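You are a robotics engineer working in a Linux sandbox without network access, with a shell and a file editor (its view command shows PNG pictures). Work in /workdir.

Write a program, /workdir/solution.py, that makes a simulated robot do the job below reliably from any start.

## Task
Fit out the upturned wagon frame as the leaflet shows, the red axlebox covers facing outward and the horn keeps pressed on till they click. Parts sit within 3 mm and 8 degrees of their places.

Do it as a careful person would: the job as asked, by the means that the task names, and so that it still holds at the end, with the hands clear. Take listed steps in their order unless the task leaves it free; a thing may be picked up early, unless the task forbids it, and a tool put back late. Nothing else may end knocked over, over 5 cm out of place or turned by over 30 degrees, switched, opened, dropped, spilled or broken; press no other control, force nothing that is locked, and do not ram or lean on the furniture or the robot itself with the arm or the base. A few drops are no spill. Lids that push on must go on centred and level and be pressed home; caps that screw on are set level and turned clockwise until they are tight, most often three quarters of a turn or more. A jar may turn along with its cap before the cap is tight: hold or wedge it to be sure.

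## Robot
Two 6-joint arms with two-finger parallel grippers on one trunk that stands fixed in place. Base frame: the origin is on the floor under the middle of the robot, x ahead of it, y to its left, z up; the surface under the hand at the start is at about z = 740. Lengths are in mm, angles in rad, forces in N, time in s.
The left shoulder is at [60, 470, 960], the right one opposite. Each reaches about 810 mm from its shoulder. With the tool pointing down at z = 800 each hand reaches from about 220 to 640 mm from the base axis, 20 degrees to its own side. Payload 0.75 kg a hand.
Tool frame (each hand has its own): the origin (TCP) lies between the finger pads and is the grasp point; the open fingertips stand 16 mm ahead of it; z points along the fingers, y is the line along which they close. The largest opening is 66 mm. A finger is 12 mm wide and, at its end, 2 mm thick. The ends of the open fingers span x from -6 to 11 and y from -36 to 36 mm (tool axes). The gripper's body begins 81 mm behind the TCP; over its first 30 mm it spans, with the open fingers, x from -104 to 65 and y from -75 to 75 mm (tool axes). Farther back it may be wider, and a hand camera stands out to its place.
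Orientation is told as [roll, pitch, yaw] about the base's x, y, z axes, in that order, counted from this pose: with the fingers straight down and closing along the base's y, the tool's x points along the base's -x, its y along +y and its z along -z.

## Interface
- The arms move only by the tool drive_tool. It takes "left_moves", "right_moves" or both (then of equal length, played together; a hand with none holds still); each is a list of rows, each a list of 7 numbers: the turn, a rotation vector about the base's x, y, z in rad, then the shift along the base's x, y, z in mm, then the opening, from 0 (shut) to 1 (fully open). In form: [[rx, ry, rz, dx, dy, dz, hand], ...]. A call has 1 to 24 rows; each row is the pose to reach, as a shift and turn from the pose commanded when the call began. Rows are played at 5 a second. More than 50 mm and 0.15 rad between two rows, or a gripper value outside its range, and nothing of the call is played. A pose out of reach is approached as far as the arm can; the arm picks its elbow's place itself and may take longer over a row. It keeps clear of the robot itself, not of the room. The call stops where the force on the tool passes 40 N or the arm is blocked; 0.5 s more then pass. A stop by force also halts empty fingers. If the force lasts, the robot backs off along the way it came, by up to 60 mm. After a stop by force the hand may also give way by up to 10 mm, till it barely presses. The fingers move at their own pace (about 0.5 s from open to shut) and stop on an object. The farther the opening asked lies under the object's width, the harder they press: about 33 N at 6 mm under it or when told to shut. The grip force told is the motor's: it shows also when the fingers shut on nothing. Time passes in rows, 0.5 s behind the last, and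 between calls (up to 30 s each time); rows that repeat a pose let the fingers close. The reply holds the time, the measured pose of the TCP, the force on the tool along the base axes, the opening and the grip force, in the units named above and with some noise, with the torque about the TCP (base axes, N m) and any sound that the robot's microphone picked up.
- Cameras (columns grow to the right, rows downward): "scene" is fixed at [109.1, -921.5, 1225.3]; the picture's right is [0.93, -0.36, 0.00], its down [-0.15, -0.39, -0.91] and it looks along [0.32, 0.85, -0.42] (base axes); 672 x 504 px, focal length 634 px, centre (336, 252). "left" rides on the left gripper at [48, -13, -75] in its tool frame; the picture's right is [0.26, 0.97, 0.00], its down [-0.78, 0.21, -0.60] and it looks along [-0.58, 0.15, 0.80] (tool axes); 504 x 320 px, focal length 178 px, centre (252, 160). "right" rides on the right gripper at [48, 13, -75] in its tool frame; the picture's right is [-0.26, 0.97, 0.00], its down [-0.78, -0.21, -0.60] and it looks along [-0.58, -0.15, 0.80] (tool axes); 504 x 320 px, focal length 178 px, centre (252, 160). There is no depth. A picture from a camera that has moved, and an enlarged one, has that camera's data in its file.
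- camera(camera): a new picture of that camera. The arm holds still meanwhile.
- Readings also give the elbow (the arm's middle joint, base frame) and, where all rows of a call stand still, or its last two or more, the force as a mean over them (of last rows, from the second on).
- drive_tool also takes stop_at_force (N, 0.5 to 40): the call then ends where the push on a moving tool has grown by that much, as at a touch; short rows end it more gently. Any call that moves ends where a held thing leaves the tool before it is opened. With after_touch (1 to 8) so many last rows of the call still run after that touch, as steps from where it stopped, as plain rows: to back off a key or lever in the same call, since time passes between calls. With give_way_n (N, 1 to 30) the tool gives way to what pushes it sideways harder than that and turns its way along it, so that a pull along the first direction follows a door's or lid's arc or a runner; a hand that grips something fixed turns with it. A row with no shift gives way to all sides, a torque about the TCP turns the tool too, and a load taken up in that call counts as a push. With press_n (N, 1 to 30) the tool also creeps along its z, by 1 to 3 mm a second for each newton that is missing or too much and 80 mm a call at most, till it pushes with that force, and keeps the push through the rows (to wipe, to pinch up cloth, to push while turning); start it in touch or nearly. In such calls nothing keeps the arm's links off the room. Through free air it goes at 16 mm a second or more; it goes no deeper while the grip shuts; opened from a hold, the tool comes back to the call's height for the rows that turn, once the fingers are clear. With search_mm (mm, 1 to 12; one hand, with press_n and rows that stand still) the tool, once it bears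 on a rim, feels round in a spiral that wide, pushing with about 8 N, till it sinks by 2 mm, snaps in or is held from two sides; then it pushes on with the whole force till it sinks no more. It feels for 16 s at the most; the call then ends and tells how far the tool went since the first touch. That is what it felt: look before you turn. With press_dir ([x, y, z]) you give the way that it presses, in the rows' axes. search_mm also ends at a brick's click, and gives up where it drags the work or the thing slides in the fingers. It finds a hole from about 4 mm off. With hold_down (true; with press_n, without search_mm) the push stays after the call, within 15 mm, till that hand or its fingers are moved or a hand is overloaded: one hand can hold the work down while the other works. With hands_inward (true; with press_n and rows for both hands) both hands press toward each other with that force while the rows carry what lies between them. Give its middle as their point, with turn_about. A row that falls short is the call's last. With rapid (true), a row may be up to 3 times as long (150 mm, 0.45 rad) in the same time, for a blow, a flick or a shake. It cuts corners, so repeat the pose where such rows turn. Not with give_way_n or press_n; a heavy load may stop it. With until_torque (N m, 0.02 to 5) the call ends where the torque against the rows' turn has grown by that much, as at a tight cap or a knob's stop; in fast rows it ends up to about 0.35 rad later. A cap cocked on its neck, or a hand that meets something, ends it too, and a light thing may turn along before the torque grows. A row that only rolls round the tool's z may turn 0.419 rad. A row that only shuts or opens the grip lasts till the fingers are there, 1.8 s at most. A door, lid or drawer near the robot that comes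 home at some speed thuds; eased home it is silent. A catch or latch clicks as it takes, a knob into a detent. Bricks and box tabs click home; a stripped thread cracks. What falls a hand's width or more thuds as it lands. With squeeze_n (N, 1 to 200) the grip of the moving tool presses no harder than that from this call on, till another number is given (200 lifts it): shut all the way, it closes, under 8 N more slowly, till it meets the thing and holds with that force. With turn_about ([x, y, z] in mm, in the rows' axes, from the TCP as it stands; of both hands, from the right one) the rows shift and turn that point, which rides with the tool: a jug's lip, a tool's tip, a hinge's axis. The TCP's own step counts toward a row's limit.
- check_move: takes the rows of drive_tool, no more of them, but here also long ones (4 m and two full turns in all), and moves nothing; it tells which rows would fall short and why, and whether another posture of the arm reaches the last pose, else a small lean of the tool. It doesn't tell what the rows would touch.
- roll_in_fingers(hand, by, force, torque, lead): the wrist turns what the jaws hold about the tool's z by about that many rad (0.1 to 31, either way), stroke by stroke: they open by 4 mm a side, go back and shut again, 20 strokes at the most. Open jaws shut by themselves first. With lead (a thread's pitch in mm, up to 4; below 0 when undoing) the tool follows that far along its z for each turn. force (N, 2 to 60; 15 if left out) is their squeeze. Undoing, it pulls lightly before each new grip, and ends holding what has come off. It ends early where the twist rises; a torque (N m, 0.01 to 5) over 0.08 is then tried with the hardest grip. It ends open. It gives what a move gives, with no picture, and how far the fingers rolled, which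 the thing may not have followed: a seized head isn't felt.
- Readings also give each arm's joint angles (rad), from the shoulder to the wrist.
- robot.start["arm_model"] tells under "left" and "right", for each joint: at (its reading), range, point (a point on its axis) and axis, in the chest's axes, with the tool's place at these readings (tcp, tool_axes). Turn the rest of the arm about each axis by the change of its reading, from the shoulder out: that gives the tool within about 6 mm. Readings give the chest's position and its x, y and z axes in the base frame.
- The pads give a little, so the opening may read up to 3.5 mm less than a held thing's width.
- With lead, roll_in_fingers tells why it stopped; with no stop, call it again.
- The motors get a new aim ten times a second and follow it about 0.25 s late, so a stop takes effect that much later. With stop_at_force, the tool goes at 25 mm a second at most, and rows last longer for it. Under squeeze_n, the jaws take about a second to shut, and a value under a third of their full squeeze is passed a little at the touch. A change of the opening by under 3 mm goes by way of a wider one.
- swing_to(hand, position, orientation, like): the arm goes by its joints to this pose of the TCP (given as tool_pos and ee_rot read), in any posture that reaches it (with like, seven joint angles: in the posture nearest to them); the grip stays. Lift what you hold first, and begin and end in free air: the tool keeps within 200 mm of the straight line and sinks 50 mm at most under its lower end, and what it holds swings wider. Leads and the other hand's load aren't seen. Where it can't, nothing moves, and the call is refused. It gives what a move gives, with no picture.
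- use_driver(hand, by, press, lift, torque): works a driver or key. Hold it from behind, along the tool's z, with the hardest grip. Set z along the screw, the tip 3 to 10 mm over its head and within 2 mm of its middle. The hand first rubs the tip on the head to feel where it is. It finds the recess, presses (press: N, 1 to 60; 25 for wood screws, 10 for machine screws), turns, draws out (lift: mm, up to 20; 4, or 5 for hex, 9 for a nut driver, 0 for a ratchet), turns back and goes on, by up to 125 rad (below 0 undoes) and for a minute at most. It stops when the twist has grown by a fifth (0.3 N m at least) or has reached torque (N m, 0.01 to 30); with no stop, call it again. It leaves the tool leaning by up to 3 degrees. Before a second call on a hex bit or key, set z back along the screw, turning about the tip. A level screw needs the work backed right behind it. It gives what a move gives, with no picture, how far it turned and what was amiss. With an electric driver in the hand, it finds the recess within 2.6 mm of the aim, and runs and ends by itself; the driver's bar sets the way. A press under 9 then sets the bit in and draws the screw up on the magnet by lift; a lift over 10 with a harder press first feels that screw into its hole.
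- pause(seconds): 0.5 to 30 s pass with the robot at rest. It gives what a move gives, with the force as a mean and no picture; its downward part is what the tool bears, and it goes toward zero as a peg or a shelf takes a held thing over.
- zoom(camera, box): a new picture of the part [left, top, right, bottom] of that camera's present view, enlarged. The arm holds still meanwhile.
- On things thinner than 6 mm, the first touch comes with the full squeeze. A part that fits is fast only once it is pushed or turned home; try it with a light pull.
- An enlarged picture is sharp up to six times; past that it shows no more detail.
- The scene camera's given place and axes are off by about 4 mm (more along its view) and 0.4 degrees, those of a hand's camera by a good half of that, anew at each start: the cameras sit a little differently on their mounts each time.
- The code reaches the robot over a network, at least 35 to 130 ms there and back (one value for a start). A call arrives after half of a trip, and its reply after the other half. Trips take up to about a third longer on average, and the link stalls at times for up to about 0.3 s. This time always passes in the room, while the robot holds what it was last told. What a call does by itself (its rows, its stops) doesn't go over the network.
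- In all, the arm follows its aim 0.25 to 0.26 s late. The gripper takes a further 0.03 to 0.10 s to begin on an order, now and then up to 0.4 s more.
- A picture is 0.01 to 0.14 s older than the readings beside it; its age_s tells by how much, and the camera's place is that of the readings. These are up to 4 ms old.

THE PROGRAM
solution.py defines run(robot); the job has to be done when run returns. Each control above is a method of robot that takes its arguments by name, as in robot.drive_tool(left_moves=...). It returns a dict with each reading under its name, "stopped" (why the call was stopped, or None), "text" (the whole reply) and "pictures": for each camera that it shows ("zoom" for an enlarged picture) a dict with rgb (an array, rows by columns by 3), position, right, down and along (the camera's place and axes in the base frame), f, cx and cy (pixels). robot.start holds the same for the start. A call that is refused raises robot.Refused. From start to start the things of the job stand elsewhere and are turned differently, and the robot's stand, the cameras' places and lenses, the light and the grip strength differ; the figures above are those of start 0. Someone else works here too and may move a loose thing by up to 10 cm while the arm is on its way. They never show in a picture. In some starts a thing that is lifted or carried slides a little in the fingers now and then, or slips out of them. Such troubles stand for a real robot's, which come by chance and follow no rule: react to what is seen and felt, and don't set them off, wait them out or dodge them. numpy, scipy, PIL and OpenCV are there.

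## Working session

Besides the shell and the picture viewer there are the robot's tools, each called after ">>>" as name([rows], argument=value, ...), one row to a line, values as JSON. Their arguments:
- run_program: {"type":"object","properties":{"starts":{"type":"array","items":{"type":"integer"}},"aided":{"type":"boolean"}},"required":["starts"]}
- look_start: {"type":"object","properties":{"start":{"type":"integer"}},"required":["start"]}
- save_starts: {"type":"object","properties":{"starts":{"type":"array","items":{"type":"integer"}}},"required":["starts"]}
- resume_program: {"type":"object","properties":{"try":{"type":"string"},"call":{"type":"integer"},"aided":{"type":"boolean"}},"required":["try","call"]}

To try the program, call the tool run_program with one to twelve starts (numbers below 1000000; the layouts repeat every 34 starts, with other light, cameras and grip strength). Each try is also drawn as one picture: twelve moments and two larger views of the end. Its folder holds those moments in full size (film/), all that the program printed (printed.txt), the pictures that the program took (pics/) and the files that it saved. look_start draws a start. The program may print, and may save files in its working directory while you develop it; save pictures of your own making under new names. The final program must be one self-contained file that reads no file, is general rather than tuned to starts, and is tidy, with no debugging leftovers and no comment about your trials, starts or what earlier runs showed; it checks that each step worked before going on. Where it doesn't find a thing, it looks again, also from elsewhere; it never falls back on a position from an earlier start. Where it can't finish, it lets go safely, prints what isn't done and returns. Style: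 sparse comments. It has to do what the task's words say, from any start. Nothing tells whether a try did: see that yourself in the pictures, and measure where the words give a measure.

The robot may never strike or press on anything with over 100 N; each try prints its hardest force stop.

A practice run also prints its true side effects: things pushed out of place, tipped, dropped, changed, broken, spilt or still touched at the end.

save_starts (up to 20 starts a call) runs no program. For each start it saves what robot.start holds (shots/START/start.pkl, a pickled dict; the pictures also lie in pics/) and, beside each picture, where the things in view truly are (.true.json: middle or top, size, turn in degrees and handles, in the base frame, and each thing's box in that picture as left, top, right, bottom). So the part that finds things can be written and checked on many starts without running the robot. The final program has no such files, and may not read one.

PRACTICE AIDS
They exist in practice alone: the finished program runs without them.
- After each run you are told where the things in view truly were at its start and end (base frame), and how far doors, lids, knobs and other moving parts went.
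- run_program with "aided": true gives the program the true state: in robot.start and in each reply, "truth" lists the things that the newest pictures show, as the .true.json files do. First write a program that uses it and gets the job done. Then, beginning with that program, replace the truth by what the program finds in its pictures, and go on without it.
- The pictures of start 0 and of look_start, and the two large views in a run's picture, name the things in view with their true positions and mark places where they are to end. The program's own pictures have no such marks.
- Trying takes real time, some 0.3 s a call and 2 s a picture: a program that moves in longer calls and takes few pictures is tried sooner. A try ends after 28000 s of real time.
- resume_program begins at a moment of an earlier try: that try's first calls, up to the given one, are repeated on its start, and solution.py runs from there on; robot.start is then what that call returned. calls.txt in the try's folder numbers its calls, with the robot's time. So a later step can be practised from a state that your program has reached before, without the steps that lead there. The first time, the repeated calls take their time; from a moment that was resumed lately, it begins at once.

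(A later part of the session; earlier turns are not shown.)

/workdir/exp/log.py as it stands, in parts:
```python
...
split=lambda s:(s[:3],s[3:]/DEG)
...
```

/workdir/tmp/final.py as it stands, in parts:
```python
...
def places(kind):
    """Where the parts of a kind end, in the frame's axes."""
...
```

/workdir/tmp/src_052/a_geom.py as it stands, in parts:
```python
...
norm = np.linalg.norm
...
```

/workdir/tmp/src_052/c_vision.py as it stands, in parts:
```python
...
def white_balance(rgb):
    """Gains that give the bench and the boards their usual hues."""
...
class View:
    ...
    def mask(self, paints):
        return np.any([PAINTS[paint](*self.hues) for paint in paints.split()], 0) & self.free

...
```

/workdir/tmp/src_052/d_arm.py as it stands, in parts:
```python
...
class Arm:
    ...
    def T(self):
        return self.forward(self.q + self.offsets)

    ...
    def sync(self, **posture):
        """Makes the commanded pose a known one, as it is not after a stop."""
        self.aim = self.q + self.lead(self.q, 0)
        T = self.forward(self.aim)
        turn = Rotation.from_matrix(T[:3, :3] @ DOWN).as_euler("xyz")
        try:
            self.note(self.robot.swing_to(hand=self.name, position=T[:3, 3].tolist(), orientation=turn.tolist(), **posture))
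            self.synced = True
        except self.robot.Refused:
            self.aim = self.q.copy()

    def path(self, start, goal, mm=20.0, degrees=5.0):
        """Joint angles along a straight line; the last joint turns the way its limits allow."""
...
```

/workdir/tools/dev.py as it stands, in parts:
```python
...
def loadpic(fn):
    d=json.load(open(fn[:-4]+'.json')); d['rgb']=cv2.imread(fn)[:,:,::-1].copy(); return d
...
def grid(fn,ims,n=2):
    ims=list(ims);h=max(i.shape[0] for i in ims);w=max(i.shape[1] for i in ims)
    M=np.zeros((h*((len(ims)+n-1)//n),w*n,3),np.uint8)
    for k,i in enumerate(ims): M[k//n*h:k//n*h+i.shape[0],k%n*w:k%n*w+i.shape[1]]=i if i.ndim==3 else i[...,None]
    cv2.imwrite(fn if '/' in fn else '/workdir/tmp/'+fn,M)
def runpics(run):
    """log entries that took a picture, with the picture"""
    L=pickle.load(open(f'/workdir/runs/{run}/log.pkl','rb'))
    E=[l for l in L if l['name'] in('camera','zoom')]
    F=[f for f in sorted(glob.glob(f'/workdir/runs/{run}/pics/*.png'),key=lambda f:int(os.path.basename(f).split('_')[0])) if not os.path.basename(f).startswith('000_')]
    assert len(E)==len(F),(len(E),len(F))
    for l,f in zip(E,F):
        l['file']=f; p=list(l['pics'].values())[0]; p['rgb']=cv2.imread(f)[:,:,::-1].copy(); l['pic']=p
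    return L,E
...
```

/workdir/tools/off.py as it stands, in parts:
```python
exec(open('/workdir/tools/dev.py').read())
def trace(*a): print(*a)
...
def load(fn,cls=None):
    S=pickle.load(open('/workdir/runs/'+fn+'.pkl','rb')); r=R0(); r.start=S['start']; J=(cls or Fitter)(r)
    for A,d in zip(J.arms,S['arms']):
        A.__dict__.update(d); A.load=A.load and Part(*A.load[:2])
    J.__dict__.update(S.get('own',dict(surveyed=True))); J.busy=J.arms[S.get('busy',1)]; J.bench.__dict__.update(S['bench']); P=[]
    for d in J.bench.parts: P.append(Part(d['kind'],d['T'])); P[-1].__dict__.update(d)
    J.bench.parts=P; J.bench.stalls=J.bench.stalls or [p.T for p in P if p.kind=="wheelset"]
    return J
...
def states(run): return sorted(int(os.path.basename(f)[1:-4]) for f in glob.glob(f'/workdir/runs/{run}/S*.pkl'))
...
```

```bash
cd /workdir && cat final.py && python final.py tmp/final.py && python tools/unused.py tmp/final.py; grep -n "trace\|print(\|open(\|pickle\|truth" tmp/final.py; grep -n "#" tmp/final.py | cut -c1-170; sed -n 1,345p tmp/final.py
```

```text
# builds the final solution.py (no trace calls)
import ast,glob,sys
src='\n\n'.join(open(f).read().rstrip()+'\n' for f in sorted(glob.glob('/workdir/src/*.py')))
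drop=set()
for n in ast.walk(ast.parse(src)):
    if isinstance(n,ast.Expr) and isinstance(n.value,ast.Call) and getattr(n.value.func,'id','')=='trace': drop|=set(range(n.lineno,n.end_lineno+1))
out=''.join(l for i,l in enumerate(src.splitlines(True),1) if i not in drop)
ast.parse(out); assert 'trace' not in out
open(sys.argv[1] if sys.argv[1:] else '/workdir/solution.py','w').write(out); print(len(out.splitlines()),'lines')
2487 lines
long []
2483:        print(f"Not done: {', '.join(left)} ({reason})." if left else "All parts are fitted, and all keeps have clicked.")
14:# ---------------------------------------------------------------- poses
73:# ---------------------------------------------------------------- shapes
209:# ---------------------------------------------------------------- the kit and the gripper, in mm
315:PUSH = {"spring": 8, "cylinder": 10, "axlebox": 11, "wheelset": 10, "keep": 16, "buffer": 5}  # N
316:SLIDE = {"spring": 5, "cylinder": 5, "axlebox": 12, "wheelset": 6, "keep": 1.5, "buffer": 2}  # goes home alone from there
333:# ---------------------------------------------------------------- fitting shapes to pictures
613:# ---------------------------------------------------------------- arms
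645:    STIFFNESS = np.array([90, 220, 190, 25, 50, 10]) * 1e3  # N mm / rad
654:        self.stretch = self.upper + self.fore - 20  # beyond this, friction shows as a force that stops the arm
787:            path = np.linspace(*ends, n + 1)  # else the wrist might flip
915:# ---------------------------------------------------------------- calibration
974:# ---------------------------------------------------------------- finding things
1282:# ---------------------------------------------------------------- what is known of the bench
1287:        self.bias = 0.0  # how much higher than it stands the nearest arm sees it
1288:        self.stays = False  # it can't be taken out of the frame's way
1300:        self.stalls = []  # where wheelsets have stood on a board; there is no room for them elsewhere
1302:        self.hints = []  # kinds and last poses of parts that have to be looked at again
1392:# ---------------------------------------------------------------- moving about and looking
1400:    whim = 0.0  # how much of a say chance has in choices, so that what has failed is tried another way
1610:# ---------------------------------------------------------------- choosing grips
1762:# ---------------------------------------------------------------- choosing places on the table
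1769:BUFFER_ROOM = lattice(0, (-14, 14), (3, 21, 39, 57))  # in a buffer's axes; the last two rows for bringing it in
1944:# ---------------------------------------------------------------- handling parts
2199:        weight = 14 + sum(3.6 if kind == "wheelset" else 0.5 for kind, _ in bench.fitted)  # N
2207:# ---------------------------------------------------------------- the job
2209:PHASES = dict(zip(ORDER, (0, 1, 1, 1, 2, 2)))  # the frame is placed anew for each
2219:        self.attempts = []  # each a place and the frame's pose at the time
2222:        self.mishaps = Trouble, robot.Refused, ValueError, LookupError, cv2.error  # the last come from fits to odd pictures
2335:        self.doubt = self.tows % 4 == 0  # the buffers creep out on the way
2409:        if arm.load and arm.load.kind == "wheelset":  # it blocks the view
import copy
import itertools
from collections import Counter
from contextlib import suppress
from functools import cache, cached_property, lru_cache

import cv2
import numpy as np
from scipy import ndimage
from scipy.optimize import least_squares, nnls
from scipy.spatial import ConvexHull, cKDTree
from scipy.spatial.transform import Rotation

# ---------------------------------------------------------------- poses

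X, Y, Z = np.eye(3)
DEG = np.pi / 180
norm = np.linalg.norm
RANDOM = np.random.default_rng(0)


def unit(v):
    return v / np.maximum(norm(v, axis=-1, keepdims=True), 1e-12)


def rot(vector):
    return cv2.Rodrigues(np.asarray(vector, float))[0]


def rotvec(R):
    return Rotation.from_matrix(R).as_rotvec()


def pose(p=(0, 0, 0), R=np.eye(3)):
    T = np.eye(4)
    T[:3, :3], T[:3, 3] = R, p
    return T


def inv(T):
    return pose(-T[:3, :3].T @ T[:3, 3], T[:3, :3].T)


def at(T, points):
    return np.asarray(points, float) @ T[:3, :3].T + T[:3, 3]


def shifted(T, by):
    return pose(T[:3, 3] + by, T[:3, :3])


def moved(T, step):
    """T shifted by step[:3] and turned about its own origin by step[3:]."""
    return pose(T[:3, 3] + step[:3], rot(step[3:]) @ T[:3, :3])


def step_to(A, B):
    return np.r_[B[:3, 3] - A[:3, 3], rotvec(B[:3, :3] @ A[:3, :3].T)]


def wrap(a):
    return (a + np.pi) % (2 * np.pi) - np.pi


def heading(v):
    return np.arctan2(v[1], v[0])


def angle(a, b):
    return np.arccos(np.clip(unit(a) @ unit(b), -1, 1))


# ---------------------------------------------------------------- shapes

def box(x, y, z):
    return np.array(list(itertools.product(x, y, z)), float)


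def circle(r, z, n=32):
    a = np.arange(n) * 2 * np.pi / n
    return np.c_[r * np.cos(a), r * np.sin(a), np.full(n, z)]


def lathe(*profile, n=32):
    return np.vstack([circle(r, z, n) for r, z in profile])


def crossing(low, high, eye, rays):
    """The indices of the rays that pass through a box."""
    rays = np.where(np.abs(rays) < 1e-9, 1e-9, rays)
    a, b = (low - eye) / rays, (high - eye) / rays
    return np.flatnonzero(np.minimum(a, b).max(1) <= np.maximum(a, b).min(1))


class Solid:
    """The convex hull of some points."""

    def __init__(self, points, paint):
        hull = ConvexHull(points)
        self.paint = paint
        self.corners = points[hull.vertices]
        self.low, self.high = points.min(0), points.max(0)
        self.planes = hull.equations[np.unique(np.round(hull.equations, 4) + 0.0, axis=0, return_index=True)[1]]
        self.faces = points[hull.simplices]
        self.edges = []
        for i, (corners, neighbours) in enumerate(zip(hull.simplices, hull.neighbors)):
            for k, j in enumerate(neighbours):
                n1, n2 = hull.equations[[i, j], :3]
                if i < j and n1 @ n2 < 0.99999:
                    self.edges.append((*points[np.delete(corners, k)], n1, n2))

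    def distance(self, points):
        return (points @ self.planes[:, :3].T + self.planes[:, 3]).max(1)

    def entry(self, eye, rays, grow=0.0):
        """Where along each ray the solid begins, in ray lengths; inf for a miss."""
        out = np.full(len(rays), np.inf)
        near = crossing(self.low - grow, self.high + grow, eye, rays)
        if len(near):
            speed = rays[near] @ self.planes[:, :3].T
            speed[np.abs(speed) < 1e-9] = 1e-9
            t = (grow - self.planes[:, 3] - self.planes[:, :3] @ eye) / speed
            first = np.where(speed < 0, t, -np.inf).max(1)
            last = np.where(speed > 0, t, np.inf).min(1)
            out[near] = np.where((first < last) & (last > 0), first, np.inf)
        return out


class Shape:
    """Convex solids, with points along all edges that a camera may see."""

    def __init__(self, solids, loops=(), spacing=0.5):
        self.solids = [Solid(np.asarray(points, float), paint) for points, paint in solids]
        self.corners = np.vstack([s.corners for s in self.solids])
        self.hull = self.corners[ConvexHull(self.corners).vertices]
        self.low, self.high = self.hull.min(0), self.hull.max(0)
        self.bounds = box(*zip(self.low, self.high))
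        edges = [(*e, k) for k, s in enumerate(self.solids) for e in s.edges]
        edges += [(a, b, n, n, -1) for loop, n in loops for a, b in zip(loop, np.roll(loop, 1, 0))]
        a, b, n1, n2, owner = (np.array(column) for column in zip(*edges))
        count = np.ceil(norm(b - a, axis=1) / spacing).astype(int)
        e = np.repeat(np.arange(len(a)), count)
        part = np.concatenate([(np.arange(n) + 0.5) / n for n in count])
        P, along = a[e] + (b - a)[e] * part[:, None], unit(b - a)[e]
        keep = (owner[e] < 0) | ~self._seams(P, along, n1[e], n2[e], owner[e])
        e = e[keep]
        self.P, self.along, self.n1, self.n2, self.owner = P[keep], along[keep], n1[e], n2[e], owner[e]
        self.length = (norm(b - a, axis=1) / count)[e]
        self.round = ((self.n1 * self.n2).sum(1) > 0.94) & (self.owner >= 0)
        self.rank = np.arange(len(e)) * 0.618034 % 1

    def _seams(self, P, along, n1, n2, owner):
        """Edge points that are buried, or where a face runs on flush in the same paint."""
        seam = np.zeros(len(P), bool)
        paints = np.array([s.paint for s in self.solids])[owner]
        for k, solid in enumerate(self.solids):
            near = np.flatnonzero((owner != k) & ((P > solid.low - 0.1) & (P < solid.high + 0.1)).all(1))
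            seam[near] |= solid.distance(P[near] + 0.02 * unit(n1[near] + n2[near])) < 0
            for n, other in ((n1[near], n2[near]), (n2[near], n1[near])):
                on = np.cross(n, along[near])
                beyond = P[near] + 0.05 * on * np.sign((on * other).sum(1))[:, None]
                flush = (solid.distance(beyond - 0.01 * n) < 0) & (solid.distance(beyond + 0.01 * n) > 0)
                seam[near] |= flush & (paints[near] == solid.paint)
        return seam

    def subset(self, which):
        """Some of the solids, as an obstacle."""
        other = copy.copy(self)
        other.solids = self.solids[which]
        return other

    def outline(self, eye):
        """Edge points turned toward the eye: indices and places."""
        to_eye = eye - self.P
        f1, f2 = (to_eye * self.n1).sum(1) > 0, (to_eye * self.n2).sum(1) > 0
        i = np.flatnonzero(np.where(self.round, f1 != f2, f1 | f2))
        return i, self.P[i]

    def hides(self, eye, points, grow=-0.03):
        hidden = np.zeros(len(points), bool)
        near = crossing(self.low - grow, self.high + grow, eye, points - eye)
        if len(near):
            rays = points[near] - eye
            first = np.min([solid.entry(eye, rays, grow) for solid in self.solids], 0)
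            hidden[near] = first < 1 - 0.1 / norm(rays, axis=1)
        return hidden

    def skin(self, spacing):
        """Points all over the surface."""
        points = [self.corners]
        for a, b, c in np.vstack([solid.faces for solid in self.solids]):
            n = int(1.5 * max(norm(b - a), norm(c - a), norm(c - b)) / spacing) + 1
            i, j = np.triu_indices(n + 1)
            points.append(a + np.outer(i / n, b - a) + np.outer((j - i) / n, c - a))
        points = np.vstack(points)
        return points[np.unique(np.round(points / spacing), axis=0, return_index=True)[1]]

    def distance(self, points, reach=30.0):
        out = np.full(len(points), float(reach))
        for solid in self.solids:
            gap = norm(np.maximum(0, np.maximum(solid.low - points, points - solid.high)), axis=1)
            near = np.flatnonzero(gap < np.maximum(out, 1e-6))
            if len(near):
                d = solid.distance(points[near])
                out[near] = np.minimum(out[near], np.where(gap[near] > 0, np.maximum(d, gap[near]), d))
        return out


# ---------------------------------------------------------------- the kit and the gripper, in mm

SIGNS = list(itertools.product((1, -1), repeat=2))
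ORDER = ("buffer", "cylinder", "spring", "axlebox", "wheelset", "keep")
AXLE, SIDE, END = 65.0, 66.0, 125.0


def frame_shape():
    solids = [(box((-END, END), (-78, 78), (0, 6)), "wood"), (lathe((20.4, 6), (20.4, 15)), "grey")]
    loops = [(circle(16.4, 15.01), Z)]
    for s in (1, -1):
        solids += [(box((s * 113, s * END), (-78, 78), (6, 34)), "red"),
                   (box((-113, 113), (s * 59, s * 73), (6, 22)), "grey"),
                   (box((s * 24, s * 30), (-59, 59), (6, 15)), "grey"),
                   (box((s * END, s * 142), (-2, 2), (8, 22)), "black")]
    for s, t in SIGNS:
        seat = np.array([s * AXLE, t * SIDE, 0])
        solids.append((lathe((3.7, 22), (3.7, 28.8), (2.5, 30), n=20) + seat, "steel"))
        loops += [(circle(r, 0)[:, [2, 0, 1]] + [s * (END + 0.05), t * 44, 20], s * X) for r in (5.7, 9.2)]
        for k in (1, -1):
            horn = [box((k * 10.4, k * 18), (-2, 2), (22, 65.5)), box((k * 11.6, k * 16.8), (-0.8, 0.8), (68,))]
            stay = [box((k * 18, k * 36.1), (-1.55, 1.55), (22,)), box((k * 18,), (-1.55, 1.55), (52,))]
            solids += [(np.vstack(horn) + seat, "grey"), (np.vstack(stay) + seat, "grey")]
    return Shape(solids, loops, spacing=1.0)


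def axlebox_shape():
    solids = [(box((-3.35, 3.35), (-8, 8), (-10, -1.2)), "bronze"),
              (box((-5.55, 5.55), (6.2, 8), (-1.2, 10)), "bronze"),
              (lathe((6.4, 8), (6.4, 9.6), (5.7, 10.6))[:, [0, 2, 1]] + Z, "red")]
    for s in (1, -1):
        cheek = [box((s * 3.35, s * 10), (-8, 8), (-10, 6.4)), box((s * 5.55, s * 10), (-8, 8), (10,))]
        solids.append((np.vstack(cheek), "bronze"))
    for s, t in SIGNS:
        lip = [box((s * 10, s * 13.5), (t * 2.45, t * 8), (-7.5, 10)), box((s * 10, s * 13.5), (t * 3.9, t * 8), (-10,))]
        solids.append((np.vstack(lip), "bronze"))
    return Shape(solids)


def wheelset_shape():
    solids, loops = [(lathe((6, -41.7), (6, 41.7)), "steel")], []
    for s in (1, -1):
        solids += [(lathe((31.3, s * 41.7), (31.3, s * 43.2), n=64), "steel"),
                   (lathe((29.2, s * 43.2), (28.4, s * 50.4), n=64), "wheel"),
                   (lathe((6, s * 50.4), (6, s * 56.4)), "steel"),
                   (lathe((2.9, s * 56.4), (2.9, s * 70.8), n=20), "steel")]
        loops += [(circle(24.8, s * 41.69, 64), -s * Z), (circle(24.8, s * 50.41, 64), s * Z)]
    return Shape(solids, loops, spacing=1.0)


def finger_shape(side):
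    def section(x, y, z):
        return box(x, np.array(y) * side, (z,))

    tip, neck = section((-1.6, 8.46), (0, 1.46), 16), section((-21.25, 18.82), (5.5, 26.1), -38)
    bulge = [section((-24, 27), (6, 28), -43), section((-29, 30), (7, 29), -52), section((-25, 25), (8, 29), -63)]
    return Shape([(np.vstack([tip, neck]), "black"), (np.vstack([neck, *bulge]), "black"),
                  (box((-22, 22), (8 * side, 29 * side), (-80, -63)), "black")], spacing=0.7)


FRAME = frame_shape()
FLOOR, IRONWORK = FRAME.subset(slice(1)), FRAME.subset(slice(1, None))
SHAPES = {
    "buffer": Shape([(lathe((2.7, -27.5), (4, -26.2), (4, -12)), "steel"), (lathe((12, -12), (12, -10)), "black"),
                     (lathe((8.25, -10), (7.6, 10)), "black"), (lathe((5, 10), (5, 17.4)), "steel"),
                     (lathe((12, 17.4), (12, 19.5)), "steel")]),
    "cylinder": Shape([(lathe((14.5, -16), (15.85, -14.6), (15.85, 8), n=48), "black"),
                       (lathe((15.85, 8), (17.4, 11.2), n=48), "black"),
                       (lathe((14.95, 11.2), (14, 14.2), (2.35, 18)), "black"), (lathe((2.35, 18), (2.35, 25.9), n=20), "steel")],
                      [(circle(15, 11.21), Z)]),
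    "spring": Shape([(lathe((5.2, -8.8), (5.7, -8), (5.7, 8), (5.2, 8.8), n=24), "blue")]),
    "axlebox": axlebox_shape(),
    "wheelset": wheelset_shape(),
    "keep": Shape([(box((-22, 22), (-6, 6), (-6, 6)), "black")]
                  + [(lathe((3.1, 6), (3.1, 7.2), (2.4, 8.1), n=6) + s * 14.4 * X, "steel") for s in (1, -1)],
                  [(box((-19.9, 19.9), (-3.65, 3.65), (-6.01,))[[0, 1, 3, 2]], -Z)]),
}
BOARD = Shape([(box((-150, 150), (-110, 110), (0, 10)), "wood")], spacing=2.0)
BOARD_TOP = Shape([(box((-148.5, 148.5), (-108.5, 108.5), (9.9, 10)), "wood")], spacing=20.0)
PEGS = Shape([(lathe((4.5, 10), (4.5, 18), n=8) + [x, 74.5, 0], "wood") for x in (55, -3.5, -62, -120.5)], spacing=4.0)
LEAFLET = Shape([(np.vstack([box((0, 230), (-212, 212), (0,)), box((147,), (-212, 212), (267,))]), "white")], spacing=20.0)
FINGERS = {side: finger_shape(side) for side in (1, -1)}
PALM = Shape([(box((-33, 33), (-76, 76), (-110, -79)), "black"), (box((-40, 26), (-28, 28), (-215, -110)), "black"),
              (box((33, 66), (-27, 27), (-98, -72)), "black"), (box((-114, -40), (-23, 23), (-150, -100)), "black")],
             spacing=4.0)


def places(kind):
    """Where the parts of a kind end, in the frame's axes."""
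    if kind == "buffer":
        return [pose((s * (END + 12), t * 44, 20), rot(s * 90 * DEG * Y)) for s, t in SIGNS]
    if kind == "cylinder":
        return [pose((0, 0, 22))]
    if kind == "wheelset":
        return [pose((s * AXLE, 0, 51.7), rot(90 * DEG * X)) for s in (1, -1)]
    height = {"spring": 31, "axlebox": 50, "keep": 67}[kind]
    return [pose((s * AXLE, t * SIDE, height), rot((t < 0) * np.pi * Z)) for s, t in SIGNS]


def way_in(kind, place):
    return -place[:3, 2] if kind == "buffer" else -Z


PLACES = {kind: places(kind) for kind in SHAPES}
ENTRY = {"spring": 9, "cylinder": 9, "axlebox": 28, "wheelset": 19, "keep": 7, "buffer": 15.5}
HOVER = {"spring": 64, "cylinder": 25, "axlebox": 44, "wheelset": 36, "keep": 23, "buffer": 33}
PUSH = {"spring": 8, "cylinder": 10, "axlebox": 11, "wheelset": 10, "keep": 16, "buffer": 5}  # N
SLIDE = {"spring": 5, "cylinder": 5, "axlebox": 12, "wheelset": 6, "keep": 1.5, "buffer": 2}  # goes home alone from there


def fingers_at(T, width):
    return [(shape, T @ pose(side * width / 2 * Y)) for side, shape in FINGERS.items()]


FINGER_SKINS = {side: np.vstack([fine[fine[:, 2] > -12], coarse[coarse[:, 2] <= -12]])
                for side, shape in FINGERS.items() for fine, coarse in [(shape.skin(2.5), shape.skin(5))]}
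PALM_SKIN = PALM.skin(12)
SKINS = {kind: shape.skin(5) for kind, shape in SHAPES.items()}


def finger_skin(width):
    return np.vstack([skin + side * width / 2 * Y for side, skin in FINGER_SKINS.items()])


# ---------------------------------------------------------------- fitting shapes to pictures

def chroma(rgb):
    c = np.log(rgb + 4)
    return c[..., 0] - c[..., 1], c[..., 2] - c[..., 1]


def white_balance(rgb):
    """Gains that give the bench and the boards their usual hues."""
    rgb = cv2.GaussianBlur(np.asarray(rgb, np.float32), (0, 0), 1.0)
    a, b = chroma(rgb)
    bench = (a < 0) & (b < -0.07) & (rgb[..., 1] > 50)
    if bench.sum() < 2000:
```

```bash
cd /workdir && OMP_NUM_THREADS=1 python - <<'E'
exec(open('/workdir/tools/off.py').read())
f=glob.glob('shots/5/pics/*left.true.json') or glob.glob('shots/5/**/*.true.json',recursive=True)
for r,s in (('052_start107',5),('050_start69',1),('050_start72',4),('050_start74',6),('051_start78',10),('051_start80',12)):
    th={}
    for f in glob.glob(f'shots/{s}/**/*.true.json',recursive=True):
        d=json.load(open(f)); d=d['things'] if isinstance(d,dict) and 'things' in d else d
        for t in d:
            if 'buffer' in str(t.get('name',t.get('what',''))): th[tuple(t['middle'])]=t
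    if s==5: print(list(th.values())[0])
    B=load(f'{r}/S{states(r)[0]}').bench
    o=[]
    for p in B.parts:
        if p.kind=='buffer':
            m=np.array(min(th,key=lambda m:norm(np.array(m)-p.middle))); o.append((m-p.middle)@p.T[:3,2])
    print(r,np.array(o),np.mean(o))
E
ls runs/052_start62 | grep -v "^S"; tail -c 600 runs/052_start62/calls.txt
```

```text
calls.txt
film
film.png
log.pkl
pics
printed.txt
solution.py
trace.txt
671 1989.8 s drive_tool
1672 1989.9 s camera
1673 1989.9 s zoom
1674 1991.4 s drive_tool
1675 1996.8 s drive_tool
1676 1998.8 s drive_tool
1677 1998.9 s camera
1678 2000.7 s drive_tool
1679 2001.7 s drive_tool
1680 2002.5 s drive_tool
1681 2003.2 s drive_tool
1682 2004.0 s drive_tool
1683 2004.8 s drive_tool
1684 2005.8 s drive_tool
1685 2006.7 s drive_tool
1686 2007.7 s drive_tool
1687 2008.7 s drive_tool
1688 2009.9 s drive_tool
1689 2011.4 s drive_tool
1690 2013.6 s drive_tool
1691 2015.3 s drive_tool
1692 2015.4 s camera
1693 2015.5 s zoom
1694 2021.0 s drive_tool
1695 2022.0 s drive_toolTraceback (most recent call last):
  File "<stdin>", line 8, in <module>
KeyError: 'middle'
```

```bash
cd /workdir && python - <<'E'
import json,glob
for f in glob.glob('shots/5/**/*.true.json',recursive=True)[:1]:
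    d=json.load(open(f)); d=d['things'] if isinstance(d,dict) and 'things' in d else d
    print([t for t in d if 'buffer' in str(t)][:1], d[0])
E
```

```text
[{'name': 'buffer', 'centre': [391.0, 315.0, 762.0], 'size': [24.0, 24.0, 48.0], 'yaw': 4.0, 'tilt': 90, 'foot_top_z': [749.0, 775.0], 'box': [275, 101, 286, 118]}] {'name': 'wagon frame', 'centre': [535.0, 32.0, 774.0], 'size': [285.0, 156.0, 68.0], 'yaw': -9.0, 'tilt': 0, 'foot_top_z': [740.0, 808.0], 'box': [296, 147, 423, 219]}
```

```bash
cd /workdir && OMP_NUM_THREADS=1 python - <<'E'
exec(open('/workdir/tools/off.py').read())
for r,s in (('052_start107',5),('050_start69',1),('050_start72',4),('050_start74',6),('051_start78',10),('051_start80',12),('050_start77',9),('051_start70',2)):
    th={}
    for f in glob.glob(f'shots/{s}/**/*.true.json',recursive=True):
        d=json.load(open(f)); d=d['things'] if isinstance(d,dict) and 'things' in d else d
        for t in d:
            if t['name']=='buffer': th[tuple(t['centre'])]=t
    B=load(f'{r}/S{states(r)[0]}').bench
    o=[]
    for p in B.parts:
        if p.kind=='buffer':
            m=np.array(min(th,key=lambda m:norm(np.array(m)-p.middle))); o.append((m-p.middle)@p.T[:3,2])
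    print(r,np.array(o),np.mean(o))
E
```

```text
052_start107 [-1.74 -4.15 -1.45 -3.87] -2.803938480276499
050_start69 [-4.02 -1.92 -4.15 -0.6 ] -2.669803616203978
050_start72 [-4.94 -2.36 -5.49 -1.79] -3.6452183706953054
050_start74 [ 0.39 -6.87 -0.6  -5.29] -3.093017834405791
051_start78 [-4.52 -3.32 -4.45 -2.01] -3.5741997045210043
051_start80 [ 2.98 -6.95  2.21 -6.47] -2.0572206733232075
050_start77 [-2.27 -4.51 -2.9  -4.85] -3.6348492633642797
051_start70 [-0.7  -5.24 -1.32 -5.05] -3.0776168965855737
```

```bash
cd /workdir && python - <<'E'
f='/workdir/src/a_geom.py'; s=open(f).read()
open(f,'w').write('''"""Fits out the upturned wagon frame: buffers, brake cylinder, springs, axleboxes, wheelsets and horn keeps.

The arms are calibrated on views of the frame, the parts are found with the hand cameras, and the frame is drawn to where
the arms reach its places. Each part is lined up by sight, pressed home and checked; the keeps' clicks are listened for.
"""

'''+s)
E
python final.py && python tools/unused.py solution.py && cp solution.py tmp/final_053.py && rm -rf tmp/src_053 && cp -r src tmp/src_053; free -m | head -2
```

```text
2493 lines
long []
               total        used        free      shared  buff/cache   available
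Mem:            3984         458        2713          13        1107        3525
```

>>> run_program(starts=[67,68,71,75,79,81,82,83,84,100])

```text
start 67: the program ran to its end; ended at 2343 s after 1893 calls; force stops 0; side effects: none; picture: runs/053_start67/film.png
truly, at the start (base frame, mm): wagon frame middle [524.0, 26.0, 774.0], turned -96.0 degrees; axle spring middle [446.0, -231.0, 759.0], turned 86.0 degrees; axlebox middle [401.0, -66.0, 750.0], turned -174.0 degrees; buffer middle [395.0, 465.0, 762.0], turned -6.0 degrees; axle spring middle [660.0, -354.0, 759.0], turned -36.0 degrees; axlebox middle [381.0, -113.0, 750.0], turned -174.0 degrees; buffer middle [385.0, 371.0, 762.0], turned -6.0 degrees; axle spring middle [614.0, -321.0, 759.0], turned 114.0 degrees; axlebox middle [349.0, -235.0, 750.0], turned -142.0 degrees; buffer middle [454.0, 474.0, 762.0], turned 174.0 degrees; axle spring middle [544.0, -175.0, 759.0], turned 102.0 degrees; axlebox middle [648.0, -182.0, 760.0], turned 106.0 degrees; buffer middle [444.0, 379.0, 762.0], turned 174.0 degrees; wheelset middle [579.0, 454.0, 781.0], turned -96.0 degrees; wheelset middle [569.0, 354.0, 781.0], turned -96.0 degrees; brake cylinder middle [714.0, -306.0, 757.0], turned -97.0 degrees
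truly, at the end (base frame, mm): wagon frame middle [452.0, -4.0, 774.0], turned -42.0 degrees; axlebox middle [449.0, 89.0, 790.0], turned 138.0 degrees; buffer middle [522.0, -127.0, 759.0], turned -112.0 degrees; axlebox middle [358.0, -10.0, 790.0], turned -42.0 degrees; buffer middle [323.0, 54.0, 759.0], turned -153.0 degrees; axlebox middle [454.0, -98.0, 790.0], turned -42.0 degrees; buffer middle [382.0, 119.0, 759.0], turned 42.0 degrees; axlebox middle [545.0, 2.0, 790.0], turned 138.0 degrees; buffer middle [581.0, -62.0, 759.0], turned 54.0 degrees; wheelset middle [404.0, 39.0, 792.0], turned -42.0 degrees; wheelset middle [499.0, -49.0, 792.0], turned -42.0 degrees; brake cylinder middle [453.0, -4.0, 767.0], turned 22.0 degrees; horn keep middle [360.0, -9.0, 807.0], turned 138.0 degrees; horn keep middle [545.0, 1.0, 807.0], turned 138.0 degrees; horn keep middle [456.0, -97.0, 807.0], turned 138.0 degrees; horn keep middle [448.0, 88.0, 807.0], turned 138.0 degrees
All parts are fitted, and all keeps have clicked.

start 68: the program ran to its end; ended at 2009 s after 1621 calls; force stops 0; side effects: none; picture: runs/053_start68/film.png
truly, at the start (base frame, mm): wagon frame middle [494.0, 9.0, 774.0], turned -84.0 degrees; axle spring middle [599.0, -257.0, 746.0], turned -92.0 degrees; axlebox middle [296.0, -80.0, 750.0], turned -4.0 degrees; buffer middle [304.0, 349.0, 762.0], turned 3.0 degrees; axle spring middle [377.0, -80.0, 749.0], turned 61.0 degrees; axlebox middle [355.0, -281.0, 760.0], turned 38.0 degrees; buffer middle [309.0, 254.0, 762.0], turned 3.0 degrees; axle spring middle [588.0, -313.0, 749.0], turned 28.0 degrees; axlebox middle [460.0, -325.0, 760.0], turned -105.0 degrees; buffer middle [361.0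, 367.0, 762.0], turned -177.0 degrees; axlebox middle [307.0, -153.0, 750.0], turned 61.0 degrees; buffer middle [366.0, 272.0, 762.0], turned -177.0 degrees; wheelset middle [487.0, 367.0, 781.0], turned -87.0 degrees; wheelset middle [493.0, 267.0, 781.0], turned -87.0 degrees; brake cylinder middle [460.0, -221.0, 771.0], turned 65.0 degrees; horn keep middle [262.0, -356.0, 746.0], turned 87.0 degrees
truly, at the end (base frame, mm): wagon frame middle [362.0, -45.0, 774.0], turned 89.0 degrees; axlebox middle [430.0, 19.0, 790.0], turned 89.0 degrees; buffer middle [408.0, 89.0, 759.0], turned 159.0 degrees; axlebox middle [293.0, -110.0, 790.0], turned -91.0 degrees; buffer middle [404.0, -180.0, 759.0], turned -160.0 degrees; axlebox middle [429.0, -111.0, 790.0], turned 89.0 degrees; buffer middle [316.0, -179.0, 759.0], turned 159.0 degrees; axlebox middle [295.0, 21.0, 790.0], turned -91.0 degrees; buffer middle [320.0, 91.0, 759.0], turned -21.0 degrees; wheelset middle [360.0, -110.0, 792.0], turned -91.0 degrees; wheelset middle [362.0, 19.0, 792.0], turned -91.0 degrees; brake cylinder middle [362.0, -45.0, 767.0], turned 50.0 degrees; horn keep middle [427.0, -111.0, 807.0], turned 90.0 degrees; horn keep middle [295.0, -109.0, 807.0], turned 90.0 degrees; horn keep middle [429.0, 19.0, 807.0], turned 89.0 degrees; horn keep middle [297.0, 21.0, 807.0], turned -90.0 degrees
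All parts are fitted, and all keeps have clicked.

start 71: the program ran to its end; ended at 1946 s after 1579 calls; force stops 0; side effects: none; picture: runs/053_start71/film.png
truly, at the start (base frame, mm): wagon frame middle [525.0, 7.0, 774.0], turned -99.0 degrees; axle spring middle [289.0, -28.0, 749.0], turned 119.0 degrees; axlebox middle [397.0, -65.0, 750.0], turned 104.0 degrees; buffer middle [344.0, 390.0, 762.0], turned 6.0 degrees; axle spring middle [676.0, -250.0, 749.0], turned 12.0 degrees; axlebox middle [533.0, -472.0, 750.0], turned 161.0 degrees; buffer middle [353.0, 296.0, 762.0], turned 6.0 degrees; axle spring middle [389.0, 34.0, 749.0], turned -26.0 degrees; axlebox middle [313.0, -278.0, 750.0], turned -102.0 degrees; buffer middle [400.0, 410.0, 762.0], turned -174.0 degrees; axle spring middle [637.0, -376.0, 749.0], turned -38.0 degrees; axlebox middle [314.0, -413.0, 754.0], turned 6.0 degrees; buffer middle [410.0, 316.0, 762.0], turned -174.0 degrees; wheelset middle [526.0, 417.0, 781.0], turned -84.0 degrees; wheelset middle [536.0, 317.0, 781.0], turned -84.0 degrees; brake cylinder middle [594.0, -224.0, 771.0], turned -69.0 degrees
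truly, at the end (base frame, mm): wagon frame middle [374.0, -42.0, 774.0], turned -91.0 degrees; axlebox middle [442.0, 21.0, 790.0], turned 89.0 degrees; buffer middle [333.0, 95.0, 759.0], turned 158.0 degrees; axlebox middle [308.0, 24.0, 790.0], turned -91.0 degrees; buffer middle [421.0, 92.0, 759.0], turned 159.0 degrees; buffer middle [415.0, -178.0, 759.0], turned 19.0 degrees; axlebox middle [305.0, -105.0, 790.0], turned -91.0 degrees; buffer middle [327.0, -176.0, 759.0], turned 19.0 degrees; wheelset middle [372.0, -107.0, 792.0], turned 89.0 degrees; wheelset middle [374.0, 23.0, 792.0], turned -91.0 degrees; brake cylinder middle [374.0, -42.0, 767.0], turned 6.0 degrees; horn keep middle [438.0, -108.0, 807.0], turned 89.0 degrees; horn keep middle [309.0, 25.0, 807.0], turned 89.0 degrees; horn keep middle [441.0, 22.0, 807.0], turned 90.0 degrees; horn keep middle [306.0, -105.0, 807.0], turned 89.0 degrees; wheel board middle [467.0, 360.0, 747.0], turned -84.0 degrees
All parts are fitted, and all keeps have clicked.

start 75: the program ran to its end; ended at 1956 s after 1688 calls; force stops 0; side effects: none; picture: runs/053_start75/film.png
truly, at the start (base frame, mm): wagon frame middle [544.0, -23.0, 774.0], turned -91.0 degrees; axle spring middle [579.0, -395.0, 759.0], turned -8.0 degrees; axlebox middle [330.0, -507.0, 750.0], turned -6.0 degrees; buffer middle [357.0, 302.0, 762.0], turned 3.0 degrees; axle spring middle [399.0, -66.0, 749.0], turned 129.0 degrees; axlebox middle [318.0, -435.0, 756.0], turned -165.0 degrees; buffer middle [362.0, 207.0, 762.0], turned 3.0 degrees; axle spring middle [342.0, -245.0, 749.0], turned 66.0 degrees; axlebox middle [417.0, -181.0, 750.0], turned -115.0 degrees; buffer middle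 [415.0, 319.0, 762.0], turned -177.0 degrees; axle spring middle [605.0, -290.0, 759.0], turned 24.0 degrees; axlebox middle [486.0, -322.0, 760.0], turned 48.0 degrees; buffer middle [420.0, 224.0, 762.0], turned -177.0 degrees; wheelset middle [541.0, 319.0, 781.0], turned -87.0 degrees; wheelset middle [546.0, 220.0, 781.0], turned -87.0 degrees; brake cylinder middle [593.0, -243.0, 761.0], turned -167.0 degrees
truly, at the end (base frame, mm): wagon frame middle [390.0, -88.0, 774.0], turned -91.0 degrees; buffer middle [437.0, 45.0, 759.0], turned 172.0 degrees; buffer middle [342.0, -222.0, 759.0], turned -161.0 degrees; axlebox middle [459.0, -25.0, 790.0], turned 89.0 degrees; buffer middle [430.0, -224.0, 759.0], turned 19.0 degrees; axlebox middle [321.0, -152.0, 790.0], turned -91.0 degrees; buffer middle [349.0, 48.0, 759.0], turned -22.0 degrees; wheelset middle [388.0, -154.0, 792.0], turned -91.0 degrees; wheelset middle [392.0, -24.0, 792.0], turned -91.0 degrees; horn keep middle [325.0, -21.0, 807.0], turned 89.0 degrees; horn keep middle [322.0, -151.0, 807.0], turned 88.0 degrees; horn keep middle [457.0, -25.0, 807.0], turned -91.0 degrees; axlebox board middle [480.0, -375.0, 748.0], turned -90.0 degrees; wheel board middle [479.0, 265.0, 747.0], turned -87.0 degrees
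All parts are fitted, and all keeps have clicked.

start 79: the program ran to its end; ended at 1586 s after 1358 calls; force stops 0; side effects: none; picture: runs/053_start79/film.png
truly, at the start (base frame, mm): wagon frame middle [513.0, 38.0, 774.0], turned 88.0 degrees; axlebox middle [297.0, -438.0, 750.0], turned 84.0 degrees; buffer middle [347.0, 375.0, 762.0], turned 2.0 degrees; axle spring middle [367.0, -159.0, 749.0], turned -168.0 degrees; axlebox middle [612.0, -163.0, 750.0], turned 172.0 degrees; buffer middle [350.0, 280.0, 762.0], turned 2.0 degrees; axle spring middle [396.0, -426.0, 759.0], turned -102.0 degrees; axlebox middle [343.0, -347.0, 760.0], turned 129.0 degrees; buffer middle [404.0, 392.0, 762.0], turned -178.0 degrees; axle spring middle [292.0, -361.0, 749.0], turned -38.0 degrees; axlebox middle [311.0, -190.0, 750.0], turned 120.0 degrees; buffer middle [407.0, 297.0, 762.0], turned -178.0 degrees; wheelset middle [531.0, 389.0, 781.0], turned -88.0 degrees; wheelset middle [534.0, 289.0, 781.0], turned -88.0 degrees; brake cylinder middle [560.0, -307.0, 771.0], turned 47.0 degrees; horn keep middle [420.0, -139.0, 746.0], turned 0.0 degrees
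truly, at the end (base frame, mm): wagon frame middle [396.0, -43.0, 774.0], turned 93.0 degrees; axlebox middle [466.0, -104.0, 790.0], turned 93.0 degrees; buffer middle [345.0, 90.0, 759.0], turned 163.0 degrees; axlebox middle [332.0, -111.0, 790.0], turned -87.0 degrees; buffer middle [359.0, -180.0, 759.0], turned -156.0 degrees; axlebox middle [459.0, 26.0, 790.0], turned 93.0 degrees; buffer middle [432.0, 95.0, 759.0], turned -3.0 degrees; axlebox middle [325.0, 18.0, 790.0], turned -87.0 degrees; buffer middle [447.0, -175.0, 759.0], turned 10.0 degrees; wheelset middle [399.0, -108.0, 792.0], turned 93.0 degrees; wheelset middle [391.0, 21.0, 792.0], turned -87.0 degrees; brake cylinder middle [396.0, -43.0, 767.0], turned 83.0 degrees; horn keep middle [458.0, 26.0, 807.0], turned -87.0 degrees; horn keep middle [465.0, -104.0, 807.0], turned 93.0 degrees; horn keep middle [326.0, 19.0, 807.0], turned -87.0 degrees; horn keep middle [333.0, -111.0, 807.0], turned 93.0 degrees
All parts are fitted, and all keeps have clicked.

start 81: the program ran to its end; ended at 2070 s after 1593 calls; force stops 0; side effects: none; picture: runs/053_start81/film.png
truly, at the start (base frame, mm): wagon frame middle [521.0, 0.0, 774.0], turned -89.0 degrees; axle spring middle [445.0, -400.0, 759.0], turned -118.0 degrees; axlebox middle [391.0, -108.0, 750.0], turned -1.0 degrees; buffer middle [337.0, 369.0, 762.0], turned 1.0 degrees; axle spring middle [692.0, -352.0, 749.0], turned 145.0 degrees; axlebox middle [374.0, -287.0, 760.0], turned -13.0 degrees; buffer middle [339.0, 274.0, 762.0], turned 1.0 degrees; axle spring middle [303.0, 5.0, 749.0], turned -160.0 degrees; axlebox middle [316.0, -94.0, 750.0], turned 127.0 degrees; buffer middle [395.0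, 384.0, 762.0], turned -179.0 degrees; axle spring middle [609.0, -384.0, 759.0], turned -4.0 degrees; axlebox middle [436.0, -220.0, 760.0], turned -139.0 degrees; buffer middle [396.0, 289.0, 762.0], turned -179.0 degrees; wheelset middle [522.0, 379.0, 781.0], turned -89.0 degrees; wheelset middle [523.0, 279.0, 781.0], turned -89.0 degrees; brake cylinder middle [448.0, -459.0, 761.0], turned -78.0 degrees
truly, at the end (base frame, mm): wagon frame middle [392.0, -44.0, 774.0], turned -86.0 degrees; axlebox middle [329.0, -114.0, 790.0], turned -86.0 degrees; buffer middle [338.0, 87.0, 759.0], turned 164.0 degrees; axle spring middle [331.0, -113.0, 771.0], turned -121.0 degrees; axlebox middle [464.0, -104.0, 790.0], turned 94.0 degrees; buffer middle [446.0, -175.0, 759.0], turned -169.0 degrees; axlebox middle [454.0, 26.0, 790.0], turned 94.0 degrees; buffer middle [358.0, -182.0, 759.0], turned 25.0 degrees; axlebox middle [320.0, 15.0, 790.0], turned -86.0 degrees; buffer middle [426.0, 94.0, 759.0], turned -2.0 degrees; wheelset middle [396.0, -109.0, 792.0], turned 94.0 degrees; wheelset middle [386.0, 20.0, 792.0], turned 94.0 degrees; brake cylinder middle [392.0, -45.0, 767.0], turned -4.0 degrees; horn keep middle [463.0, -104.0, 807.0], turned 95.0 degrees; horn keep middle [321.0, 16.0, 807.0], turned 95.0 degrees; horn keep middle [453.0, 26.0, 807.0], turned -85.0 degrees
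All parts are fitted, and all keeps have clicked.

start 82: the program ran to its end; ended at 1975 s after 1670 calls; force stops 0; side effects: none; picture: runs/053_start82/film.png
truly, at the start (base frame, mm): wagon frame middle [543.0, -99.0, 774.0], turned -90.0 degrees; axle spring middle [696.0, -481.0, 749.0], turned 68.0 degrees; axlebox middle [363.0, -280.0, 750.0], turned -92.0 degrees; buffer middle [394.0, 322.0, 762.0], turned -4.0 degrees; axle spring middle [480.0, -304.0, 749.0], turned 135.0 degrees; axlebox middle [708.0, -425.0, 750.0], turned -54.0 degrees; buffer middle [388.0, 227.0, 762.0], turned -4.0 degrees; axle spring middle [439.0, -226.0, 749.0], turned 179.0 degrees; axlebox middle [375.0, -210.0, 750.0], turned -108.0 degrees; buffer middle [453.0, 333.0, 762.0], turned 176.0 degrees; axle spring middle [646.0, -551.0, 746.0], turned 4.0 degrees; axlebox middle [590.0, -284.0, 750.0], turned -145.0 degrees; buffer middle [447.0, 238.0, 762.0], turned 176.0 degrees; wheelset middle [579.0, 318.0, 781.0], turned -94.0 degrees; wheelset middle [572.0, 218.0, 781.0], turned -94.0 degrees; brake cylinder middle [648.0, -420.0, 771.0], turned -90.0 degrees
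truly, at the end (base frame, mm): wagon frame middle [426.0, -76.0, 774.0], turned -92.0 degrees; axlebox middle [492.0, -143.0, 790.0], turned 88.0 degrees; buffer middle [387.0, 60.0, 759.0], turned 158.0 degrees; axlebox middle [357.0, -139.0, 790.0], turned -92.0 degrees; buffer middle [466.0, -212.0, 759.0], turned -162.0 degrees; axlebox middle [495.0, -13.0, 790.0], turned 88.0 degrees; buffer middle [475.0, 57.0, 759.0], turned -8.0 degrees; axlebox middle [362.0, -8.0, 790.0], turned -92.0 degrees; buffer middle [378.0, -209.0, 759.0], turned 158.0 degrees; wheelset middle [426.0, -142.0, 792.0], turned -92.0 degrees; wheelset middle [428.0, -11.0, 792.0], turned -92.0 degrees; brake cylinder middle [426.0, -76.0, 767.0], turned -56.0 degrees; horn keep middle [490.0, -143.0, 807.0], turned -92.0 degrees; horn keep middle [358.0, -138.0, 807.0], turned -92.0 degrees; horn keep middle [495.0, -13.0, 807.0], turned 88.0 degrees; horn keep middle [363.0, -9.0, 807.0], turned -91.0 degrees
All parts are fitted, and all keeps have clicked.

start 83: the program ran to its end; ended at 2259 s after 1860 calls; force stops 0; side effects: none; picture: runs/053_start83/film.png
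truly, at the start (base frame, mm): wagon frame middle [477.0, 121.0, 774.0], turned 178.0 degrees; axle spring middle [314.0, -258.0, 749.0], turned 149.0 degrees; axlebox middle [366.0, -80.0, 750.0], turned 143.0 degrees; buffer middle [365.0, 413.0, 762.0], turned -1.0 degrees; axle spring middle [342.0, -248.0, 759.0], turned 116.0 degrees; axlebox middle [469.0, -276.0, 760.0], turned 171.0 degrees; buffer middle [363.0, 318.0, 762.0], turned -1.0 degrees; axle spring middle [653.0, -200.0, 749.0], turned -152.0 degrees; axlebox middle [414.0, -25.0, 750.0], turned -161.0 degrees; buffer middle [423.0, 426.0, 762.0], turned 179.0 degrees; axle spring middle [598.0, -384.0, 759.0], turned -120.0 degrees; axlebox middle [478.0, -83.0, 750.0], turned -134.0 degrees; buffer middle [422.0, 331.0, 762.0], turned 179.0 degrees; wheelset middle [550.0, 417.0, 781.0], turned -91.0 degrees; wheelset middle [548.0, 317.0, 781.0], turned -91.0 degrees; brake cylinder middle [291.0, -189.0, 757.0], turned -88.0 degrees
truly, at the end (base frame, mm): wagon frame middle [412.0, 8.0, 774.0], turned -45.0 degrees; axle spring middle [411.0, -85.0, 771.0], turned -60.0 degrees; axlebox middle [414.0, 101.0, 790.0], turned 135.0 degrees; buffer middle [349.0, 135.0, 759.0], turned -142.0 degrees; axlebox middle [506.0, 8.0, 790.0], turned 135.0 degrees; buffer middle [286.0, 73.0, 759.0], turned -155.0 degrees; axle spring middle [505.0, 7.0, 771.0], turned 133.0 degrees; axlebox middle [318.0, 7.0, 790.0], turned -45.0 degrees; buffer middle [538.0, -57.0, 759.0], turned 65.0 degrees; axle spring middle [319.0, 8.0, 771.0], turned -58.0 degrees; axlebox middle [410.0, -86.0, 790.0], turned -45.0 degrees; buffer middle [476.0, -119.0, 759.0], turned -156.0 degrees; wheelset middle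 [458.0, -40.0, 792.0], turned -45.0 degrees; wheelset middle [365.0, 53.0, 792.0], turned 135.0 degrees; brake cylinder middle [412.0, 8.0, 767.0], turned -62.0 degrees; horn keep middle [411.0, -85.0, 807.0], turned 135.0 degrees
All parts are fitted, and all keeps have clicked.

start 84: the program ran to its end; ended at 1969 s after 1575 calls; force stops 0; side effects: none; picture: runs/053_start84/film.png
truly, at the start (base frame, mm): wagon frame middle [514.0, 89.0, 774.0], turned -86.0 degrees; axle spring middle [613.0, -189.0, 759.0], turned 35.0 degrees; axlebox middle [375.0, -237.0, 760.0], turned -104.0 degrees; buffer middle [345.0, 447.0, 762.0], turned 0.0 degrees; axle spring middle [410.0, -248.0, 759.0], turned 2.0 degrees; axlebox middle [593.0, -349.0, 760.0], turned 10.0 degrees; buffer middle [346.0, 352.0, 762.0], turned 0.0 degrees; axle spring middle [328.0, 25.0, 749.0], turned 125.0 degrees; axlebox middle [475.0, -218.0, 760.0], turned -74.0 degrees; buffer middle [403.0, 461.0, 762.0], turned -180.0 degrees; axle spring middle [553.0, -354.0, 759.0], turned -115.0 degrees; axlebox middle [379.0, -65.0, 750.0], turned -81.0 degrees; buffer middle [404.0, 366.0, 762.0], turned -180.0 degrees; wheelset middle [530.0, 456.0, 781.0], turned -90.0 degrees; wheelset middle [530.0, 356.0, 781.0], turned -90.0 degrees; brake cylinder middle [622.0, -298.0, 771.0], turned 96.0 degrees
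truly, at the end (base frame, mm): wagon frame middle [454.0, 18.0, 774.0], turned -51.0 degrees; axle spring middle [362.0, 27.0, 771.0], turned 166.0 degrees; axlebox middle [444.0, -75.0, 790.0], turned -51.0 degrees; buffer middle [334.0, 94.0, 759.0], turned 59.0 degrees; axlebox middle [547.0, 10.0, 790.0], turned 129.0 degrees; buffer middle [574.0, -58.0, 759.0], turned -134.0 degrees; axle spring middle [445.0, -74.0, 771.0], turned 131.0 degrees; axlebox middle [361.0, 26.0, 790.0], turned -51.0 degrees; buffer middle [403.0, 150.0, 759.0], turned 33.0 degrees; axle spring middle [546.0, 9.0, 771.0], turned 173.0 degrees; axlebox middle [465.0, 111.0, 790.0], turned 129.0 degrees; buffer middle [506.0, -114.0, 759.0], turned 60.0 degrees; wheelset middle [414.0, 69.0, 792.0], turned -51.0 degrees; wheelset middle [496.0, -32.0, 792.0], turned -51.0 degrees; brake cylinder middle [455.0, 18.0, 767.0], turned -165.0 degrees; horn keep middle [546.0, 10.0, 807.0], turned 130.0 degrees
All parts are fitted, and all keeps have clicked.

start 100: the program ran to its end; ended at 2156 s after 1854 calls; force stops 0; side effects: none; picture: runs/053_start100/film.png
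truly, at the start (base frame, mm): wagon frame middle [530.0, 75.0, 774.0], turned -103.0 degrees; axle spring middle [303.0, 108.0, 749.0], turned -138.0 degrees; axlebox middle [334.0, -355.0, 760.0], turned 141.0 degrees; buffer middle [365.0, 468.0, 762.0], turned -9.0 degrees; axle spring middle [619.0, -124.0, 749.0], turned 116.0 degrees; axlebox middle [544.0, -343.0, 760.0], turned -37.0 degrees; buffer middle [351.0, 374.0, 762.0], turned -9.0 degrees; axlebox middle [404.0, -145.0, 749.0], turned -32.0 degrees; buffer middle [425.0, 473.0, 762.0], turned 171.0 degrees; axle spring middle [361.0, 27.0, 749.0], turned -25.0 degrees; axlebox middle [299.0, -70.0, 750.0], turned -149.0 degrees; buffer middle [410.0, 380.0, 762.0], turned 171.0 degrees; wheelset middle [548.0, 448.0, 781.0], turned -99.0 degrees; wheelset middle [533.0, 349.0, 781.0], turned -99.0 degrees; brake cylinder middle [679.0, -209.0, 761.0], turned 168.0 degrees; horn keep middle [660.0, -321.0, 746.0], turned -104.0 degrees
truly, at the end (base frame, mm): wagon frame middle [431.0, 2.0, 774.0], turned -40.0 degrees; buffer middle [563.0, -51.0, 759.0], turned -123.0 degrees; axlebox middle [424.0, 95.0, 790.0], turned 140.0 degrees; buffer middle [356.0, 122.0, 759.0], turned -150.0 degrees; axlebox middle [438.0, -91.0, 790.0], turned -40.0 degrees; buffer middle [506.0, -118.0, 759.0], turned 71.0 degrees; axlebox middle [338.0, -9.0, 790.0], turned -40.0 degrees; buffer middle [299.0, 55.0, 759.0], turned 30.0 degrees; wheelset middle [482.0, -39.0, 792.0], turned -40.0 degrees; wheelset middle [381.0, 42.0, 792.0], turned -40.0 degrees; brake cylinder middle [431.0, 2.0, 767.0], turned -33.0 degrees; horn keep middle [339.0, -7.0, 807.0], turned -39.0 degrees; horn keep middle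 [523.0, 11.0, 807.0], turned -39.0 degrees; horn keep middle [424.0, 94.0, 807.0], turned -39.0 degrees; horn keep middle [439.0, -90.0, 807.0], turned 141.0 degrees; wheel board middle [477.0, 408.0, 747.0], turned -99.0 degrees
All parts are fitted, and all keeps have clicked.
```

```bash
cd /workdir; cat > tools/endviews.py <<'E'
# endviews.py RUNS.. : for trace-free runs: recoveries, and the last whole picture that shows most of the wagon
exec(open('/workdir/tools/dev.py').read())
ims=[]
for r in sys.argv[1:]:
    C=[l.split() for l in open(r+'/calls.txt')]
    print(r[5:],'pauses',[int(c[0]) for c in C if c[3]=='pause'][10:],'swings',[int(c[0]) for c in C if c[3]=='swing_to'][2:])
    F=sorted(glob.glob(r+'/pics/*.png'),key=lambda f:int(os.path.basename(f).split('_')[0]))[-26:]
    best=[]
    for f in F:
        if 'zoom' in f: continue
        p=loadpic(f); v=View(p,gains=white_balance(p['rgb'])); best.append((p['position'][2]+0.002*v.mask('red').sum(),f))
    im=cv2.imread(max(best)[1]); cv2.putText(im,r[9:],(4,14),0,.5,(255,255,255),1); ims.append(im)
grid('a.png',ims,3)
E
OMP_NUM_THREADS=1 python tools/endviews.py runs/053_start*
```

```text
053_start100 pauses [246, 987] swings [988]
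053_start67 pauses [582, 587, 641, 645] swings []
053_start68 pauses [696, 1423] swings [1424]
053_start71 pauses [] swings []
053_start75 pauses [1436] swings []
053_start79 pauses [] swings []
053_start81 pauses [1109] swings [1110]
053_start82 pauses [567] swings []
053_start83 pauses [] swings []
053_start84 pauses [501, 1330] swings [1331]
```

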